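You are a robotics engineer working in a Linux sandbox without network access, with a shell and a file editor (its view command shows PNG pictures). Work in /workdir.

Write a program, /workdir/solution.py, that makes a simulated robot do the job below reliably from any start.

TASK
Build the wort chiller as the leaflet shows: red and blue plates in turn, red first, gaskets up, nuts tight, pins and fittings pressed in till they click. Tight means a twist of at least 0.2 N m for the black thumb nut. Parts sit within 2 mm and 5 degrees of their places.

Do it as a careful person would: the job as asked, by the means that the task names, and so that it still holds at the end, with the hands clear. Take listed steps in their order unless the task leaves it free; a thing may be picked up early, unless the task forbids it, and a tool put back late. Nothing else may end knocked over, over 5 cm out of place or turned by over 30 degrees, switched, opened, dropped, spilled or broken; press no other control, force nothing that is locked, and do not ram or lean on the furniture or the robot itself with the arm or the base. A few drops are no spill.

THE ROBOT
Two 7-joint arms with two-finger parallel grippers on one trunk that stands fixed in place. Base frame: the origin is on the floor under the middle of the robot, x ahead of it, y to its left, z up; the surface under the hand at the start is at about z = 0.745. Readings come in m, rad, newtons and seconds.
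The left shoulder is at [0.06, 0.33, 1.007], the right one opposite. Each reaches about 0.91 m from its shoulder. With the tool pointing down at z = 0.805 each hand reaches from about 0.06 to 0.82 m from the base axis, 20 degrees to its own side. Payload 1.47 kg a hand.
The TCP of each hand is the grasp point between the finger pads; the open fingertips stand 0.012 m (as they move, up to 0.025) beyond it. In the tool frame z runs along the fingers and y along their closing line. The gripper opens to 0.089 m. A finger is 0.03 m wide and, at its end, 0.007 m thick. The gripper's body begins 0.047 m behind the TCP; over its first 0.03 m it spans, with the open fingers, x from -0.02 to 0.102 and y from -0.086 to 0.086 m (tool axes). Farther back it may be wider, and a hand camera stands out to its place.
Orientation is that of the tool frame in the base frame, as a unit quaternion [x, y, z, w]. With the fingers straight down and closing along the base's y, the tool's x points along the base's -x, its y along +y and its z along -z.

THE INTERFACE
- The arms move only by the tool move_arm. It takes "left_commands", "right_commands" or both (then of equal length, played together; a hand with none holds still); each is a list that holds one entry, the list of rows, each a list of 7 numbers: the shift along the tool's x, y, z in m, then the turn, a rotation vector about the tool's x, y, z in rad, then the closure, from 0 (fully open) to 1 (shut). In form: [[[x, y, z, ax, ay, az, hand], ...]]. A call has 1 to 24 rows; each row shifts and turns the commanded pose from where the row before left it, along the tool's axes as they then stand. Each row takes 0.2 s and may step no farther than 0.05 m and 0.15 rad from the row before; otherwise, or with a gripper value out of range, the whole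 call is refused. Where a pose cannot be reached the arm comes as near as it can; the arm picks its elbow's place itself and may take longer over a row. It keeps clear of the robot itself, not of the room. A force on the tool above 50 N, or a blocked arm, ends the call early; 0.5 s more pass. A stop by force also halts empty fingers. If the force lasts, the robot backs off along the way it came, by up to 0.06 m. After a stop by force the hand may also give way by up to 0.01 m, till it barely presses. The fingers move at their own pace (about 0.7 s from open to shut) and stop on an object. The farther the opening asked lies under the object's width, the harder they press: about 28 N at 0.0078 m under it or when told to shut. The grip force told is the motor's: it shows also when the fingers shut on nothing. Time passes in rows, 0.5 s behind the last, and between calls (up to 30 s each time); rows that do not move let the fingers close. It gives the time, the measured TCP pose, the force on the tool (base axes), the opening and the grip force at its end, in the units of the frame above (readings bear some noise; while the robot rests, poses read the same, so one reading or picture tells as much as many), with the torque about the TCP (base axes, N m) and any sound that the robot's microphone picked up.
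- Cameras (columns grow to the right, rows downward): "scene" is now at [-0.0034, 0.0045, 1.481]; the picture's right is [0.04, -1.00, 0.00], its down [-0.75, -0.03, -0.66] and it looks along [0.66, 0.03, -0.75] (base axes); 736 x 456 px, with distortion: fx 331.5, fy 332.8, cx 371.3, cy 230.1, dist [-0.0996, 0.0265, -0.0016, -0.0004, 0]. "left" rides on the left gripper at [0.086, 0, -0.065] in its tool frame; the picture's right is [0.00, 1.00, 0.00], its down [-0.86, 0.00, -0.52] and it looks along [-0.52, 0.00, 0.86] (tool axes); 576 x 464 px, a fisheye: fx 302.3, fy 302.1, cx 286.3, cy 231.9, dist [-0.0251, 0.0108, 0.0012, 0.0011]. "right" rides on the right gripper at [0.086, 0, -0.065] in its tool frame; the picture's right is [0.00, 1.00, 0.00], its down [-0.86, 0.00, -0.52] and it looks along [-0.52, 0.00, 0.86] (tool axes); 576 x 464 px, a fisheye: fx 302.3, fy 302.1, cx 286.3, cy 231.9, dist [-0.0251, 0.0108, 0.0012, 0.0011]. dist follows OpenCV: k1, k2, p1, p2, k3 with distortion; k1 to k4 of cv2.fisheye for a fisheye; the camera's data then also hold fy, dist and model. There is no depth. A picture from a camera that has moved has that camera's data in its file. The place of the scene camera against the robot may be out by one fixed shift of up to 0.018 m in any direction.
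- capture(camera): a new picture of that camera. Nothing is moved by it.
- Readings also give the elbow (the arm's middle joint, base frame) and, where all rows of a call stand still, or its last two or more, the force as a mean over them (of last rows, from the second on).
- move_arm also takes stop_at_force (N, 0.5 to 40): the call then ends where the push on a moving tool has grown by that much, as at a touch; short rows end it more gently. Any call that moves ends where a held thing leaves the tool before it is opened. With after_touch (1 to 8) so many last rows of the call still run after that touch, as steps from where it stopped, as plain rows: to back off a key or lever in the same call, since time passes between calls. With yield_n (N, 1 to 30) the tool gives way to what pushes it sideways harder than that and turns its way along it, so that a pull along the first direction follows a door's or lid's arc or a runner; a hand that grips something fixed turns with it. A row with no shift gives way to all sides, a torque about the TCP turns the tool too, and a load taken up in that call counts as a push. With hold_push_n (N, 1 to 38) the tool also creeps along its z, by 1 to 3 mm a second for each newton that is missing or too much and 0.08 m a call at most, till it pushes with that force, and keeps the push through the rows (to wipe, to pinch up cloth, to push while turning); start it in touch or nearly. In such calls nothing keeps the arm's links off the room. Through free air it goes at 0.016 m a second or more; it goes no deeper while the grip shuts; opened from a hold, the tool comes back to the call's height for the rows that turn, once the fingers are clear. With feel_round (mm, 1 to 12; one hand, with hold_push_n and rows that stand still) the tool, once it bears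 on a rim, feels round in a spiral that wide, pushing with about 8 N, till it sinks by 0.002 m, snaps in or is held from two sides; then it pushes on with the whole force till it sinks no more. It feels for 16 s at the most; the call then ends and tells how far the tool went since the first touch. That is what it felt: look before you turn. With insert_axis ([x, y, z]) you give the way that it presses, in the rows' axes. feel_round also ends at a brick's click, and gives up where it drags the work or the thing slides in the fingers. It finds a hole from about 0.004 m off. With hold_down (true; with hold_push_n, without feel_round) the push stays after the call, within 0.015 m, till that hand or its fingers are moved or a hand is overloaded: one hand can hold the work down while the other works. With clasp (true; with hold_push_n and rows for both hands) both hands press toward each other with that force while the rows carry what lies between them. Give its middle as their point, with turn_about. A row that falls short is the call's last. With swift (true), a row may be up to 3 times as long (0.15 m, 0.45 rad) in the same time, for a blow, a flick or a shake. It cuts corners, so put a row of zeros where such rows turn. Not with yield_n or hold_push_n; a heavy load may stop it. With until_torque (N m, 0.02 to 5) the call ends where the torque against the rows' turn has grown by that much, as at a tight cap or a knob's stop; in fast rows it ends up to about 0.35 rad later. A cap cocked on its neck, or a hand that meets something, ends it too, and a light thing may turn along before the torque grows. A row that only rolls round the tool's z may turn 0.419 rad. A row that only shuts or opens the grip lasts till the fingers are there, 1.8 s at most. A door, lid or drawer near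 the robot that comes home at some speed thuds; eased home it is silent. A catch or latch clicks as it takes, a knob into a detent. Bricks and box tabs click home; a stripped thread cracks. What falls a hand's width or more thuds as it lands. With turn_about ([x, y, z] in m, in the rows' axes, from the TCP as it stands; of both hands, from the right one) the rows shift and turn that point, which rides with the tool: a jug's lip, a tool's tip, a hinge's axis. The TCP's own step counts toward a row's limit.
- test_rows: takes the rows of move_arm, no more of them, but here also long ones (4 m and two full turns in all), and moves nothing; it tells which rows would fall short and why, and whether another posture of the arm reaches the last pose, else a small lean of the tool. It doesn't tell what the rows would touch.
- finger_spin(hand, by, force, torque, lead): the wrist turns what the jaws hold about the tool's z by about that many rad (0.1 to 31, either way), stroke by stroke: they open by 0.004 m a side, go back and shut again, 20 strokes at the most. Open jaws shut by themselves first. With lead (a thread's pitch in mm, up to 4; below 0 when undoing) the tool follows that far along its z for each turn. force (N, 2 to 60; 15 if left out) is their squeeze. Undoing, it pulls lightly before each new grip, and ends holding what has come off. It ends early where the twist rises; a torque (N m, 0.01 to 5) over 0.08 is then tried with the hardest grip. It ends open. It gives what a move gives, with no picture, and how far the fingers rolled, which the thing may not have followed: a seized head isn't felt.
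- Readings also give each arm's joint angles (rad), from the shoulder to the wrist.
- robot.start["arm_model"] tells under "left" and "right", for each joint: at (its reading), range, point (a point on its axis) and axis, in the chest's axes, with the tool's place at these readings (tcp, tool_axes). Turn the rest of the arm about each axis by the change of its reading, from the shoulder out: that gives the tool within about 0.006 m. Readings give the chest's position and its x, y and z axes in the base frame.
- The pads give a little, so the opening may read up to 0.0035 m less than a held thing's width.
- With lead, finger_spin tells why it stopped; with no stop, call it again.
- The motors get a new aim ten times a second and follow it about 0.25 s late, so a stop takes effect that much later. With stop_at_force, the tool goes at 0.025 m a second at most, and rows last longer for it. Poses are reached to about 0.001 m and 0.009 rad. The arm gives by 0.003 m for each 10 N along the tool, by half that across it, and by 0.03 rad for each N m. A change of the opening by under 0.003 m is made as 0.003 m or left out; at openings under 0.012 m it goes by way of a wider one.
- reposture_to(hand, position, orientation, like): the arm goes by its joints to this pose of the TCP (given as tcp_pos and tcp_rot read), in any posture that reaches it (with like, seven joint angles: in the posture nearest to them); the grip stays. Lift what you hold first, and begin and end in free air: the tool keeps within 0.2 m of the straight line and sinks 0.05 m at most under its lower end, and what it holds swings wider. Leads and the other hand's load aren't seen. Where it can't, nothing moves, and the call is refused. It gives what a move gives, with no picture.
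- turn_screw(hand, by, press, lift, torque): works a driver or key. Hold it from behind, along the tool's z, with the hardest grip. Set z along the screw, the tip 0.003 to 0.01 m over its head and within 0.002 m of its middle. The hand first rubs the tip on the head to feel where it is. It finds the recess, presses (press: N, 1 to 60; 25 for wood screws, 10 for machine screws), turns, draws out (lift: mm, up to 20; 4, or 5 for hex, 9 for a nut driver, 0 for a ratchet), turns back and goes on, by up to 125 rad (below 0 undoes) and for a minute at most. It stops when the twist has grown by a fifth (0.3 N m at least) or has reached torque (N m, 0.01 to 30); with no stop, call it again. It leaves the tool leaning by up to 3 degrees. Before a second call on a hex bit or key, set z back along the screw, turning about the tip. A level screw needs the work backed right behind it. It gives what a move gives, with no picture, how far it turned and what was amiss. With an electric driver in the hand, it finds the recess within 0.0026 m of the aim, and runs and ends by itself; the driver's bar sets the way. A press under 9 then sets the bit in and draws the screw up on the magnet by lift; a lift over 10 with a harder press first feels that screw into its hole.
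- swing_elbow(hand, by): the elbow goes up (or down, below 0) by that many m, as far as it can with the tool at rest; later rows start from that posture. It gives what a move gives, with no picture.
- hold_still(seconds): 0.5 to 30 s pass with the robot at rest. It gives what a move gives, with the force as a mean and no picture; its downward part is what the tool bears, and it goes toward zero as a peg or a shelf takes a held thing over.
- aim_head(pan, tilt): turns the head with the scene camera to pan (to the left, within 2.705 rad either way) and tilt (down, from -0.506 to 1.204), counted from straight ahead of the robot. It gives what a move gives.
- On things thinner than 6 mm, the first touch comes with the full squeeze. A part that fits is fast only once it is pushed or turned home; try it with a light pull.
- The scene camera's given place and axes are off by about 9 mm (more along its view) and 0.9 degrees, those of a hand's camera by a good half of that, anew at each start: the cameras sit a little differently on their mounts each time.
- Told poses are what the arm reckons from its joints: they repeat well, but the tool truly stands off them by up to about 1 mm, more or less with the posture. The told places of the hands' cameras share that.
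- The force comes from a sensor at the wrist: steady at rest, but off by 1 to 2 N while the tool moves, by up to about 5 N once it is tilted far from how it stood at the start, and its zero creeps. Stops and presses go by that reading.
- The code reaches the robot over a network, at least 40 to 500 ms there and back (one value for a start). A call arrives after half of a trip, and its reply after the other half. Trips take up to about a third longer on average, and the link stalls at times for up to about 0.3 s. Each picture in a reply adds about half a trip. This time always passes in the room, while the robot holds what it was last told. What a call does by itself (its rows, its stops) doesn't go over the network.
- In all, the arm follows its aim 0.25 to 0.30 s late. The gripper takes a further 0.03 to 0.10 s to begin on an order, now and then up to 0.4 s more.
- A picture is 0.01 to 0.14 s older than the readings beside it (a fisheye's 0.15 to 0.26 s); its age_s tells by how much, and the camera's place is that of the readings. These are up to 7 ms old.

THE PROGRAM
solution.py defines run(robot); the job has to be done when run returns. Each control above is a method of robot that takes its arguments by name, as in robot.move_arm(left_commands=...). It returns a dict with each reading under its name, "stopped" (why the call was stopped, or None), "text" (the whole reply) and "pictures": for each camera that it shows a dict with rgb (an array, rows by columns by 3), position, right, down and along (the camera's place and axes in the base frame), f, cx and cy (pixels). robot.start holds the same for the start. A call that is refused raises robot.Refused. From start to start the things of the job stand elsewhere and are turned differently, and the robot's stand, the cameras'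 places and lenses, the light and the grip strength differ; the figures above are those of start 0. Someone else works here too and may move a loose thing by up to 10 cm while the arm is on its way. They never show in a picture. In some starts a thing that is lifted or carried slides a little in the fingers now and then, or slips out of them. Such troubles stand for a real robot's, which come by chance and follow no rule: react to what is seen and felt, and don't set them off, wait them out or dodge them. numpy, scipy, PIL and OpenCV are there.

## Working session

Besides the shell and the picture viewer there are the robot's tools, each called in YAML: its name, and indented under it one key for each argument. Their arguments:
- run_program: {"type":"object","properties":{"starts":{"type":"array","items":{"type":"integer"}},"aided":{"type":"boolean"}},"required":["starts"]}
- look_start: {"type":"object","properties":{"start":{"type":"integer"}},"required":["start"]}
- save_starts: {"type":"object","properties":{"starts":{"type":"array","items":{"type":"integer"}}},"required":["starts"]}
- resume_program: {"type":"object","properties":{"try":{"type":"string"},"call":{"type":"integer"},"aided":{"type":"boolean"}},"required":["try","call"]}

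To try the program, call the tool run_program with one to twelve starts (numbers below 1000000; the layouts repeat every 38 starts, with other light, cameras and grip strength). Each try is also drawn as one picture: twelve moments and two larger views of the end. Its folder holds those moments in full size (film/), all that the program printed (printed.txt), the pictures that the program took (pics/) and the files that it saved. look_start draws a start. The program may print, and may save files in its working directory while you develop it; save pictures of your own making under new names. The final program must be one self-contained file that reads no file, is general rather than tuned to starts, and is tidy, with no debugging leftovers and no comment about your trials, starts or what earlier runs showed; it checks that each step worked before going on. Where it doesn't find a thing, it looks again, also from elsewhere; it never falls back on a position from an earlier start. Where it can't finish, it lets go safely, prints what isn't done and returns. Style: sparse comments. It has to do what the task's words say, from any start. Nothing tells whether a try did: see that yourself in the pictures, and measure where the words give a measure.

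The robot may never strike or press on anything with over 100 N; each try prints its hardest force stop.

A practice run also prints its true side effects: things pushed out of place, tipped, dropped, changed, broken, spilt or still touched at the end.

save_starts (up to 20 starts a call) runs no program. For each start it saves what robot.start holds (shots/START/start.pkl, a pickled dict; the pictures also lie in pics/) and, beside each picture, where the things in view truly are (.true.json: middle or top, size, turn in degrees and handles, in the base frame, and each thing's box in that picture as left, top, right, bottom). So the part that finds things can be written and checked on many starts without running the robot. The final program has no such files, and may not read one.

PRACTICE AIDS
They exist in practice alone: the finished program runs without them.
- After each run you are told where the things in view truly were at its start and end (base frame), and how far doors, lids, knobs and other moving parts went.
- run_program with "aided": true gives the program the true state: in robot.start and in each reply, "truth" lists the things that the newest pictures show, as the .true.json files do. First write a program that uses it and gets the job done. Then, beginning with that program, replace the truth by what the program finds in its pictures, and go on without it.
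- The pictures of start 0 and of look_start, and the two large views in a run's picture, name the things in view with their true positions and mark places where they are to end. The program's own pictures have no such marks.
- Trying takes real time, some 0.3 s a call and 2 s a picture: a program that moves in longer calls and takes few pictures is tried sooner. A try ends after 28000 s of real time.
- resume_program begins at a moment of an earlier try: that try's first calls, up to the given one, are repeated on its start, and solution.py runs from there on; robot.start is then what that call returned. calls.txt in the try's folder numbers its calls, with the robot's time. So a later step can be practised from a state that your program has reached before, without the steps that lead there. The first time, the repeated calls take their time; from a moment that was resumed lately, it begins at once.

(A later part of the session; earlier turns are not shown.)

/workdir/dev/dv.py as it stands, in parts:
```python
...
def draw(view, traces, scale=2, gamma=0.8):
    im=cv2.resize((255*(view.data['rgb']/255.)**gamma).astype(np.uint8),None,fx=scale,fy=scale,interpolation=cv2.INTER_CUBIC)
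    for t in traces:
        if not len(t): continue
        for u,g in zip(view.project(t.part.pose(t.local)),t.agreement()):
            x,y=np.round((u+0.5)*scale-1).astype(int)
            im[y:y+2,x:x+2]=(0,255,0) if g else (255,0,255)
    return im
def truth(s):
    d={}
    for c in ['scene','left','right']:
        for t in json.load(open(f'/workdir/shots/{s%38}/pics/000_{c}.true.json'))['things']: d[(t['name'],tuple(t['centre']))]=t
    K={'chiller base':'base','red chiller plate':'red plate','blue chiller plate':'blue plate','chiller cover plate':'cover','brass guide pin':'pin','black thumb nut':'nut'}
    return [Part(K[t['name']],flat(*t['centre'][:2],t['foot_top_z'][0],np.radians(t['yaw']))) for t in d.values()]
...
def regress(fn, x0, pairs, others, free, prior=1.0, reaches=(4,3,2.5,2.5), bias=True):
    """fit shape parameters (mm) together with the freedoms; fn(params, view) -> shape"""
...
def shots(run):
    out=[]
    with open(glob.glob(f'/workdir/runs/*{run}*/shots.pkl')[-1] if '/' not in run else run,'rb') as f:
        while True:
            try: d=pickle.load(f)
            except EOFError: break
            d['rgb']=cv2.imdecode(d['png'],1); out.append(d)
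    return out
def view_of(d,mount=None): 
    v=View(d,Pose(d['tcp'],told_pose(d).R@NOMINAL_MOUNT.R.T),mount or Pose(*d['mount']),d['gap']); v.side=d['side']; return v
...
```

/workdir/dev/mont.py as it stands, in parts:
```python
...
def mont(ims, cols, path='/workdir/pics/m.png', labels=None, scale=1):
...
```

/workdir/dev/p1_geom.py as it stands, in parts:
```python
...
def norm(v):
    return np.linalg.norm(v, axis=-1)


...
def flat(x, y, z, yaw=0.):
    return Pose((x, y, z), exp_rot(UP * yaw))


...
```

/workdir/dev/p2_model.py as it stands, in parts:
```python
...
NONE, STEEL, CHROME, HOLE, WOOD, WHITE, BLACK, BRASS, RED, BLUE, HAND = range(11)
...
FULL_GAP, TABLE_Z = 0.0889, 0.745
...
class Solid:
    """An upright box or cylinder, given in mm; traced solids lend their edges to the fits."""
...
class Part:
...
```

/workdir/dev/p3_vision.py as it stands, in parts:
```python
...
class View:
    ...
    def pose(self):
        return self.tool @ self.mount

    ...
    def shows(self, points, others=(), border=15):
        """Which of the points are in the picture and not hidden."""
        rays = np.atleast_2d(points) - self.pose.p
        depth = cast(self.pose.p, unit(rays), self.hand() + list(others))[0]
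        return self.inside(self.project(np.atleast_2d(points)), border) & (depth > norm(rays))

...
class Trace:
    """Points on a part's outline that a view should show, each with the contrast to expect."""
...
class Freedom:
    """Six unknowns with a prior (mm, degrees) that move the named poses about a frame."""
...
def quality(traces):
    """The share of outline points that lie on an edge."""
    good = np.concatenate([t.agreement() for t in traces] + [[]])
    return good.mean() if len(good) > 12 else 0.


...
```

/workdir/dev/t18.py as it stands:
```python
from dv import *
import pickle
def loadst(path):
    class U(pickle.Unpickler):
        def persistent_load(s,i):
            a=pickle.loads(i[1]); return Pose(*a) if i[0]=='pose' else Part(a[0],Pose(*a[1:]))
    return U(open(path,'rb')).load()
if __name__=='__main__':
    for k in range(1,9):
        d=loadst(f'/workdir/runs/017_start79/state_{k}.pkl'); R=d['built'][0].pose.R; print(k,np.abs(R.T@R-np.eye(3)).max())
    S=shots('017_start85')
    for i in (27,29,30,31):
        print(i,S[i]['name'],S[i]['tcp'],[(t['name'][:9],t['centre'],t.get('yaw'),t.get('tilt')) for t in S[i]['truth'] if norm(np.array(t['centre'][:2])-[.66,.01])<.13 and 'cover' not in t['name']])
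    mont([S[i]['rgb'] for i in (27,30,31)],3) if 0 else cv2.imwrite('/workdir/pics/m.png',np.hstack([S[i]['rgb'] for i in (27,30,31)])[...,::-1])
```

View /workdir/pics/m.png

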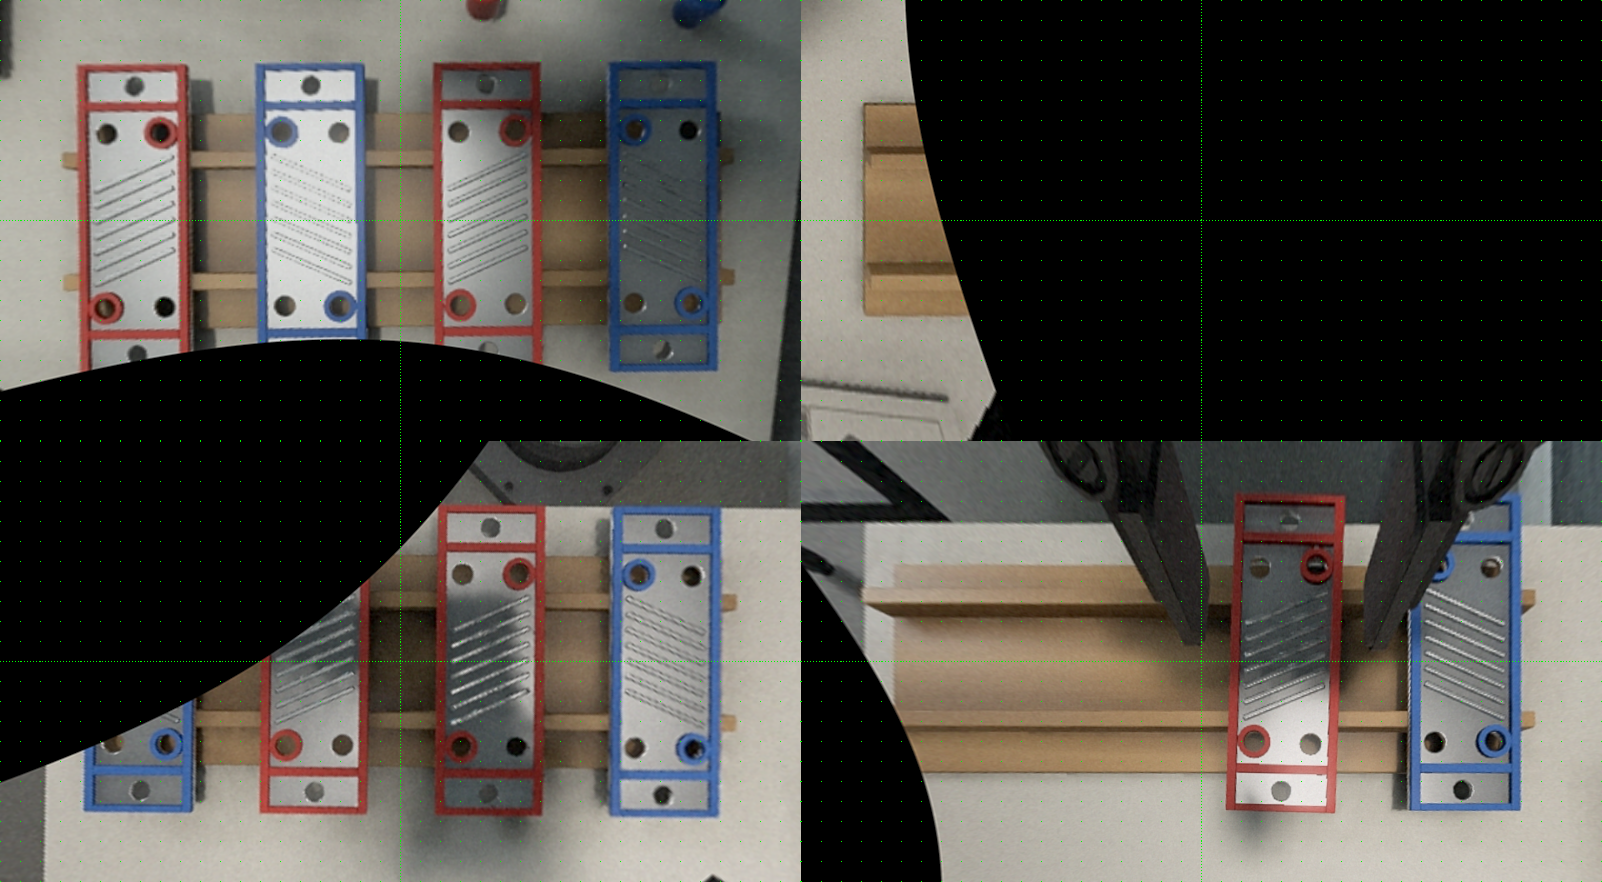

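```bash
cd /workdir/dev; cat > t33.py <<'EOF'
from t18 import *
pairs=[]; free=[]
for run in ('177','155','163'):
    run='/workdir/runs/019_start'+run; S=shots(run+'/shots.pkl'); st=loadst(run+'/state_1.pkl')
    rests=[p for p in st['fixed'] if p.kind=='rest']; late=[view_of(d) for d in S if d['name'] and int(d['name'].split()[0])>10]
    for side in (1,-1):
        R=sorted([p for p in rests if p.pose.p[1]*side>0],key=lambda p:p.pose.p[1]); c=np.mean([p.pose.p for p in R],0); p=Part('rest',flat(*c[:2],TABLE_Z,R[0].pose.yaw))
        V=[v for v in late if norm(v.pose.p-c)<.3 and v.shows(c)[0]][::2][:8]; pairs+=[(v,p) for v in V]
        if V: free.append(Freedom(p.pose,(1,1,.3,0,0,.5),[(p,'pose')]))
fn=lambda x,v:[Solid(WOOD,0,0,0,x[0],x[1],x[2]),Solid(WOOD,x[3],0,0,15,x[4],x[5]),Solid(WOOD,-x[3],0,0,15,x[4],x[5])]
x=regress(fn,[5,55,165,30,3.5,165],pairs,[],free,prior=3,bias=False,reaches=(7,5,4,3,2.5,2.5))
print(len(pairs),[round(float(quality([Trace(v,p,[])])),2) for v,p in pairs])
mont([draw(v,[Trace(v,p,[])],1) for v,p in pairs[::max(1,len(pairs)//3)][:3]],3)
EOF
python t33.py; cat t12.py | cut -c1-250
```

```text
# offline plan check on all layouts (true poses; holder from pins; fittings from start pictures)
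from fake import *
import os
def layout(n):
    r=Fake(n); J=Job(r); J.table=flat(0.8,0.01,0.745) if n!=11 else flat(.573,-.562,0.745,-PI/4)
    T=truth(n); pins=[t for t in T if t.kind=='pin']
    for t in T: J.enter(t)
    pins.sort(key=lambda p:-J.table.inv()(p.pose.p)[1]); d=pins[1].pose.p-pins[0].pose.p
    H=flat(*pins[1].pose.p[:2],.745,np.arctan2(d[1],d[0])); J.enter(Part('holder',H)); J.enter(Part('thermometer',H@SOCKETS['thermometer'][0]))
    if os.path.exists('fit38.pkl'): F=pickle.load(open('fit38.pkl','rb'))
    else: F={}
    if n not in F:
        V=start_views(n)[1:]; F[n]=[]
        for kind in ('red fitting','blue fitting'):
            c=[p for a,p in candidates(V[:1],kind,J.table@flat(-.17,.35,0),(.13,.17),12) if J.vacant(p) and all(q.distance(p.pose([[0,0,.017]]))[0]>0.012 for q in J.things)][:2]
            F[n]+=[(kind,p.pose.p) for p in c]
        pickle.dump(F,open('fit38.pkl','wb'))
    for kind,p in F[n]: J.enter(Part(kind,flat(*p)))
    if n==11: J.arms=J.arms[1:]
    return r,J
if __name__=='__main__':
  for n in map(int,sys.argv[1].split(',')) if len(sys.argv)>1 else range(38):
    r,J=layout(n); t0=time.time(); out=[]; J.active=J.arms[0]
    C=BASE_H+8*PLATE_H
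    seq=[('pin',flat(k*PIN_X,0,.012)) for k in (1,-1)]+[(('red plate','blue plate')[l%2],flat(0,0,BASE_H+l*PLATE_H)) for l in range(8)]+[('cover',flat(0,0,C))]
    seq+=[('nut',flat(i*STUD_X,j*STUD_Y,STUD_TOP-.016)) for i,j in CORNERS]+[(('red' if i==j else 'blue')+' fitting',flat(i*PORT_X,j*PORT_Y,C+.008)) for i,j in CORNERS]+[('thermometer',flat(0,0,C+.036))]
    for kind,seat in seq:
        try:
            arm,part,hold,turned=J.plan(kind,seat)
            cant=np.arcsin(-hold.R[2,1]); lean=np.arcsin(hold.R[2,0]); cost=min([c for k in (cant,-cant) for c,*_ in J.ways(arm,part,seat,lean,k)]+[99])
            out.append('%s%s%d/%.0f'%(kind.split()[-1][:2],arm.side[0].upper(),round(np.degrees(lean)),cost)+'*'*int(abs(cant)>.01))
            J.loose.remove(part); part.pose=J.base.pose@turned; J.built.append(part); J.active=arm
        except Trouble as e: out.append('FAIL:'+kind)
    for i,j in CORNERS:
        a,R,l=J.stance(J.base.pose((i*STUD_X,j*STUD_Y,.068))); out.append('T%s%.0f'%(a.side[0].upper(),np.degrees(l))); J.active=a
    print(n,' '.join(out),'%.0fs'%(time.time()-t0),flush=True)
numpy/_core/fromnumeric.py:3860: RuntimeWarning: Mean of empty slice.
  return _methods._mean(a, axis=axis, dtype=dtype,
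numpy/_core/_methods.py:144: RuntimeWarning: invalid value encountered in scalar divide
  ret = ret.dtype.type(ret / rcount)
Traceback (most recent call last):
  File "/workdir/dev/t33.py", line 7, in <module>
    R=sorted([p for p in rests if p.pose.p[1]*side>0],key=lambda p:p.pose.p[1]); c=np.mean([p.pose.p for p in R],0); p=Part('rest',flat(*c[:2],TABLE_Z,R[0].pose.yaw))
                                                                                                                                         ~^^^^
IndexError: invalid index to scalar variable.
```

View /workdir/pics/m.png

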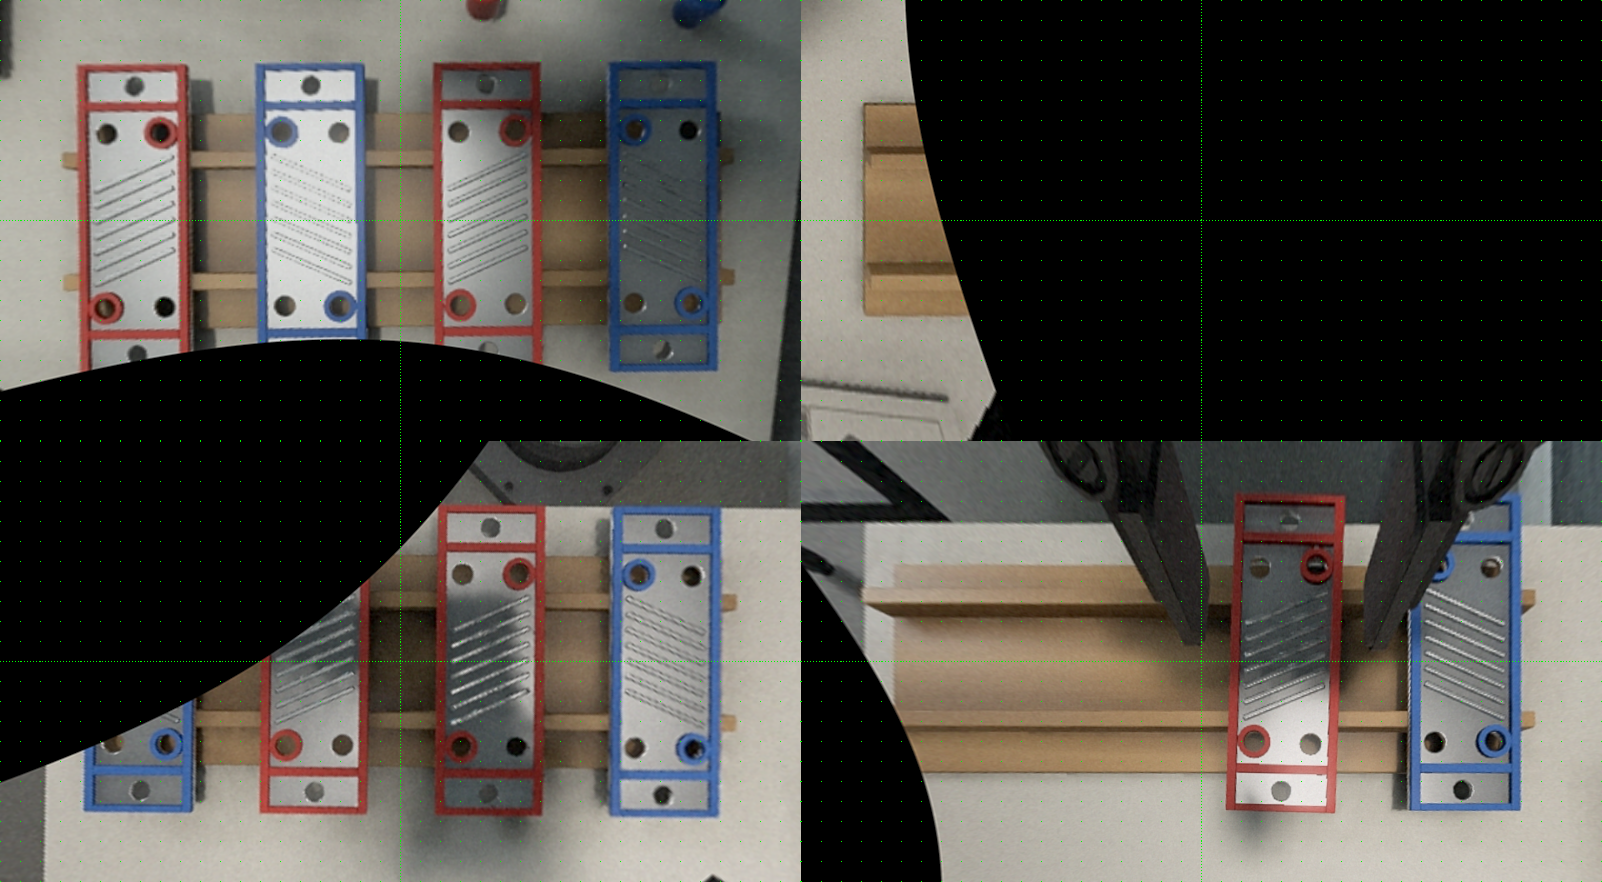

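```bash
cd /workdir/dev; sed -i "s/('177','155','163')/('177','155')/" t33.py; python t33.py
```

```text
params [  3.499  54.861 165.     29.189   2.689 165.   ] sd [0.255 0.063 3.    2.144 2.144 3.   ] bias -0.00 med 0.14 n 2136
13 [0.92, 1.0, 1.0, 1.0, 1.0, 1.0, 1.0, 0.99, 0.75, 0.91, 1.0, 0.98, 1.0]
```

```bash
cd /workdir/dev; ls ../runs/019_start155 | head -20 | tr '\n' ' '; sed -n '1,/== 1 /p' ../runs/019_start155/log.txt | cut -c1-160 | head -20; python - <<'EOF'
from t18 import *
S=shots('019_start155'); print([(i,d['side'][0],d['tcp'].round(2).tolist()) for i,d in enumerate(S[:36]) if d['name'].startswith('0')][11:])
st=loadst('/workdir/runs/019_start155/state_1.pkl'); T=truth(155%38)
for p in st['loose']+st['built']:
    c=[t for t in T if t.kind==p.kind]
    d=min([norm(t.pose.p[:2]-p.pose.p[:2]) for t in c]+[9])
    if d>.004: print(p.kind,p.pose.p,'%.3f'%d)
EOF
```

```text
calls.txt film film.png log.txt pics printed.txt shots.pkl solution.py state_1.pkl state_10.pkl state_11.pkl state_12.pkl state_13.pkl state_14.pkl state_15.pkl state_16.pkl state_17.pkl state_18.pkl state_19.pkl state_2.pkl == 0 finding the parts call 0 t 0
== 1 a guide pin call 120 t 188
[(11, 'l', [0.65, 0.28, 0.9]), (12, 'l', [0.62, 0.17, 0.88]), (13, 'l', [0.63, 0.23, 0.87]), (14, 'r', [0.63, -0.02, 0.92]), (15, 'r', [0.66, -0.19, 0.9]), (16, 'r', [0.69, -0.32, 0.91]), (17, 'r', [0.66, -0.3, 0.89]), (18, 'r', [0.66, -0.26, 0.91]), (19, 'l', [0.63, 0.04, 0.93]), (20, 'l', [0.66, 0.21, 0.9]), (21, 'l', [0.69, 0.34, 0.92]), (22, 'l', [0.66, 0.32, 0.89]), (23, 'l', [0.62, 0.17, 0.88]), (24, 'l', [0.63, 0.28, 0.87]), (25, 'l', [0.63, 0.23, 0.88]), (26, 'r', [0.63, -0.02, 0.92]), (27, 'r', [0.66, -0.19, 0.89]), (28, 'r', [0.69, -0.32, 0.91]), (29, 'r', [0.66, -0.3, 0.9]), (30, 'l', [0.63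, 0.04, 0.93]), (31, 'l', [0.66, 0.21, 0.9]), (32, 'l', [0.69, 0.34, 0.91]), (33, 'l', [0.66, 0.32, 0.89]), (34, 'l', [0.66, 0.28, 0.91])]
red fitting [0.626 0.352 0.745] 9.000
red fitting [0.598 0.394 0.745] 9.000
blue fitting [0.664 0.429 0.746] 9.000
blue fitting [0.537 0.407 0.746] 9.000
thermometer [0.621 0.186 0.773] 9.000
```

```bash
cd /workdir/runs; for k in nut fitting pin plate cover; do echo -n "$k: "; grep -h -A1 "release:" 019_*/log.txt | grep "fit .*$k" | sed -E 's/.* q([0-9.]+) p.* d\[ *([^]]*)\].*tilt(.*)/\1 [\2] \3/' | tr -s ' ' | head -14 | tr '\n' ';'; echo; done; echo -n "tight: "; grep -h -B1 "tightened" 019_*/log.txt | grep "fit nut" | sed -E 's/.* q([0-9.]+) p.* d\[ *([^]]*)\].*/\1 [\2]/' | tr -s ' ' | tr '\n' ';'; echo; grep -h "lower [45]:" 019_*/log.txt | grep -E "gap (2[34]|1[78]|[78])\." | cut -c10-70 | tr -s ' ' | tr '\n' ';'
```

```text
nut: 0.88 [-0.3 -0.3 0.2] 0.1;0.62 [-0.3 -0.4 0.1] 0.2;0.46 [-0.3 -0.3 -0.2] 0.1;0.71 [-0.3 -0.1 -0.8] 0.1;0.67 [-0.4 -0.4 -0.9] 0.1;0.38 [-0.5 -0.5 -0.4] 0.1;0.64 [-0.1 -0.2 -0.7] 0.1;0.81 [-0.6 -0.4 1.3] 0.1;0.58 [-0.3 0.3 -0.8] 0.1;0.81 [-0.1 -0.5 -0.3] 0.1;0.75 [-0.5 0.5 0.4] 0.1;0.76 [-0.7 -0. -0.4] 0.1;
fitting: 0.89 [-0.8 0.3 1.4] 0.1;0.86 [-0.3 0. -1.5] 0.1;0.78 [-0.9 0.1 1.6] 0.0;0.97 [-0.5 -0. 1.2] 0.2;
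pin: 1.00 [-0.1 -0.1 -1.7] 0.1;0.93 [-0.3 -0.1 -0.6] 0.1;1.00 [0. 0.1 -1.3] 0.1;1.00 [-0.1 -0.1 -0.8] 0.3;0.98 [0.1 -0.1 0.1] 0.1;0.81 [0.3 0.3 -0.1] 0.2;0.94 [0.2 -0.2 -0.2] 0.1;0.95 [-0.2 0.2 -1. ] 0.2;
plate: 0.99 [0.1 -0.4 0.2] 0.3;0.98 [0.1 -0.5 0.8] 0.0;0.99 [-0.1 0.1 0.8] 0.0;0.98 [0. 0.3 0.2] 0.2;0.99 [0.5 0.3 0.8] 0.2;0.99 [-0.4 0.1 0.5] 0.2;0.99 [0.4 0.1 0.9] 0.2;0.99 [-0.2 0.7 0.8] 0.1;0.97 [0.3 -0.6 0.3] 0.1;0.99 [0.3 -0.3 0.3] 0.1;0.98 [0. 0.1 0.6] 0.1;0.99 [-0.8 -0. 0.7] 0.2;0.98 [-0.3 -0.1 0.5] 0.2;0.98 [-0.4 -0.5 0.5] 0.2;
cover: 0.88 [-0.2 -0.1 -0.1] 0.5;0.91 [-0.6 -0.3 -1. ] 0.1;0.91 [0.1 0. -0.4] 0.3;
tight: 0.98 [-0.1 -0.4 -1.2];0.92 [0.1 -0.4 0.1];0.96 [0.1 -0.4 -1.3];0.92 [-0. -0.3 -0.8];0.96 [0.1 -0.4 -1.2];0.91 [-0.2 -0.6 -0.3];0.96 [0.2 -0.3 -1.2];0.94 [0.1 -0.3 -0.9];0.92 [0.3 -0.2 -0.9];0.94 [-0.1 -0.4 -1.2];0.73 [0.4 -0.6 -1.1];0.78 [-0.1 -0.3 -1.3];0.82 [0. -0.4 -0.5];0.92 [0. -0.3 -1.4];0.81 [0.2 -0.6 -1. ];0.90 [-0.1 -0.3 -1.5];0.86 [-0. -0.4 -0.6];0.96 [-0. -0.3 -1.3];0.75 [0.3 -0.1 -2.3];0.84 [0.4 -0. -1. ];0.71 [-0.1 0.1 -1.5];0.80 [0.3 -0.1 -1.2];0.96 [-0. -0. -1.4];0.84 [0.4 -0.3 -1.2];0.84 [0. -0.2 -1.9];
5: left 3.7 F[ 0.7 0.1 -0.5] gap 8.0;5: left 3.6 F[ 1.2 -0.3 -1.7] gap 8.0;4: left -0.1 F[1.1 0.7 0.8] gap 23.9;4: left 13.6 F[-1. -0.1 1.3] gap 23.2;4: left 13.8 F[-0.7 0.2 1.2] gap 23.2;4: left -0.6 F[1.1 1. 0.8] gap 23.2;4: left 13.3 F[0.4 1.5 0.6] gap 23.9;4: left 13.0 F[ 0.9 1.5 -0.1] gap 23.9;5: left 9.9 F[0.2 1. 0.1] gap 17.9;5: left 7.6 F[1.9 1.4 2.8] gap 17.7;5: left 6.1 F[ 2.5 0.3 -3.4] gap 17.7;5: left 10.9 F[0.8 1.5 0.2] gap 17.9;5: left 9.5 F[ 0.1 1.4 -0.1] gap 17.9;5: left 6.0 F[ 1. 0.1 -1.9] gap 7.6;5: left 2.9 F[ 2.4 -0.8 -5. ] gap 7.6;4: left 13.4 F[-0.3 -0.2 -0.5] gap 23.2;4: left 12.2 F[-0.4 -0.1 -0.5] gap 23.2;4: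 left 3.8 F[-0.1 -0.5 -1. ] gap 23.6;4: left 13.2 F[-0.5 -0.4 -0.5] gap 23.2;4: left 13.9 F[-0.3 -0.7 -0.3] gap 23.6;4: left 13.9 F[ 0.1 -0.3 -0.5] gap 23.6;5: left 4.4 F[ 1.4 -0.9 -1.7] gap 7.6;5: left 3.5 F[ 1.4 -0.6 0.1] gap 7.6;5: left 6.0 F[ 1.3 -0.2 -2.8] gap 8.0;5: left 4.7 F[ 1.2 -0.1 -1.3] gap 8.0;4: left 13.8 F[-0.4 -0.1 -0.3] gap 24.0;4: left -0.4 F[ 0.6 -0.2 0.2] gap 23.5;4: left 13.1 F[-1.1 0.3 0.1] gap 24.0;4: left 14.0 F[-1. 0.2 1. ] gap 24.0;4: left 11.8 F[-0.1 -0.2 0. ] gap 23.2;4: left 12.9 F[-1. 0.1 0. ] gap 23.2;
```

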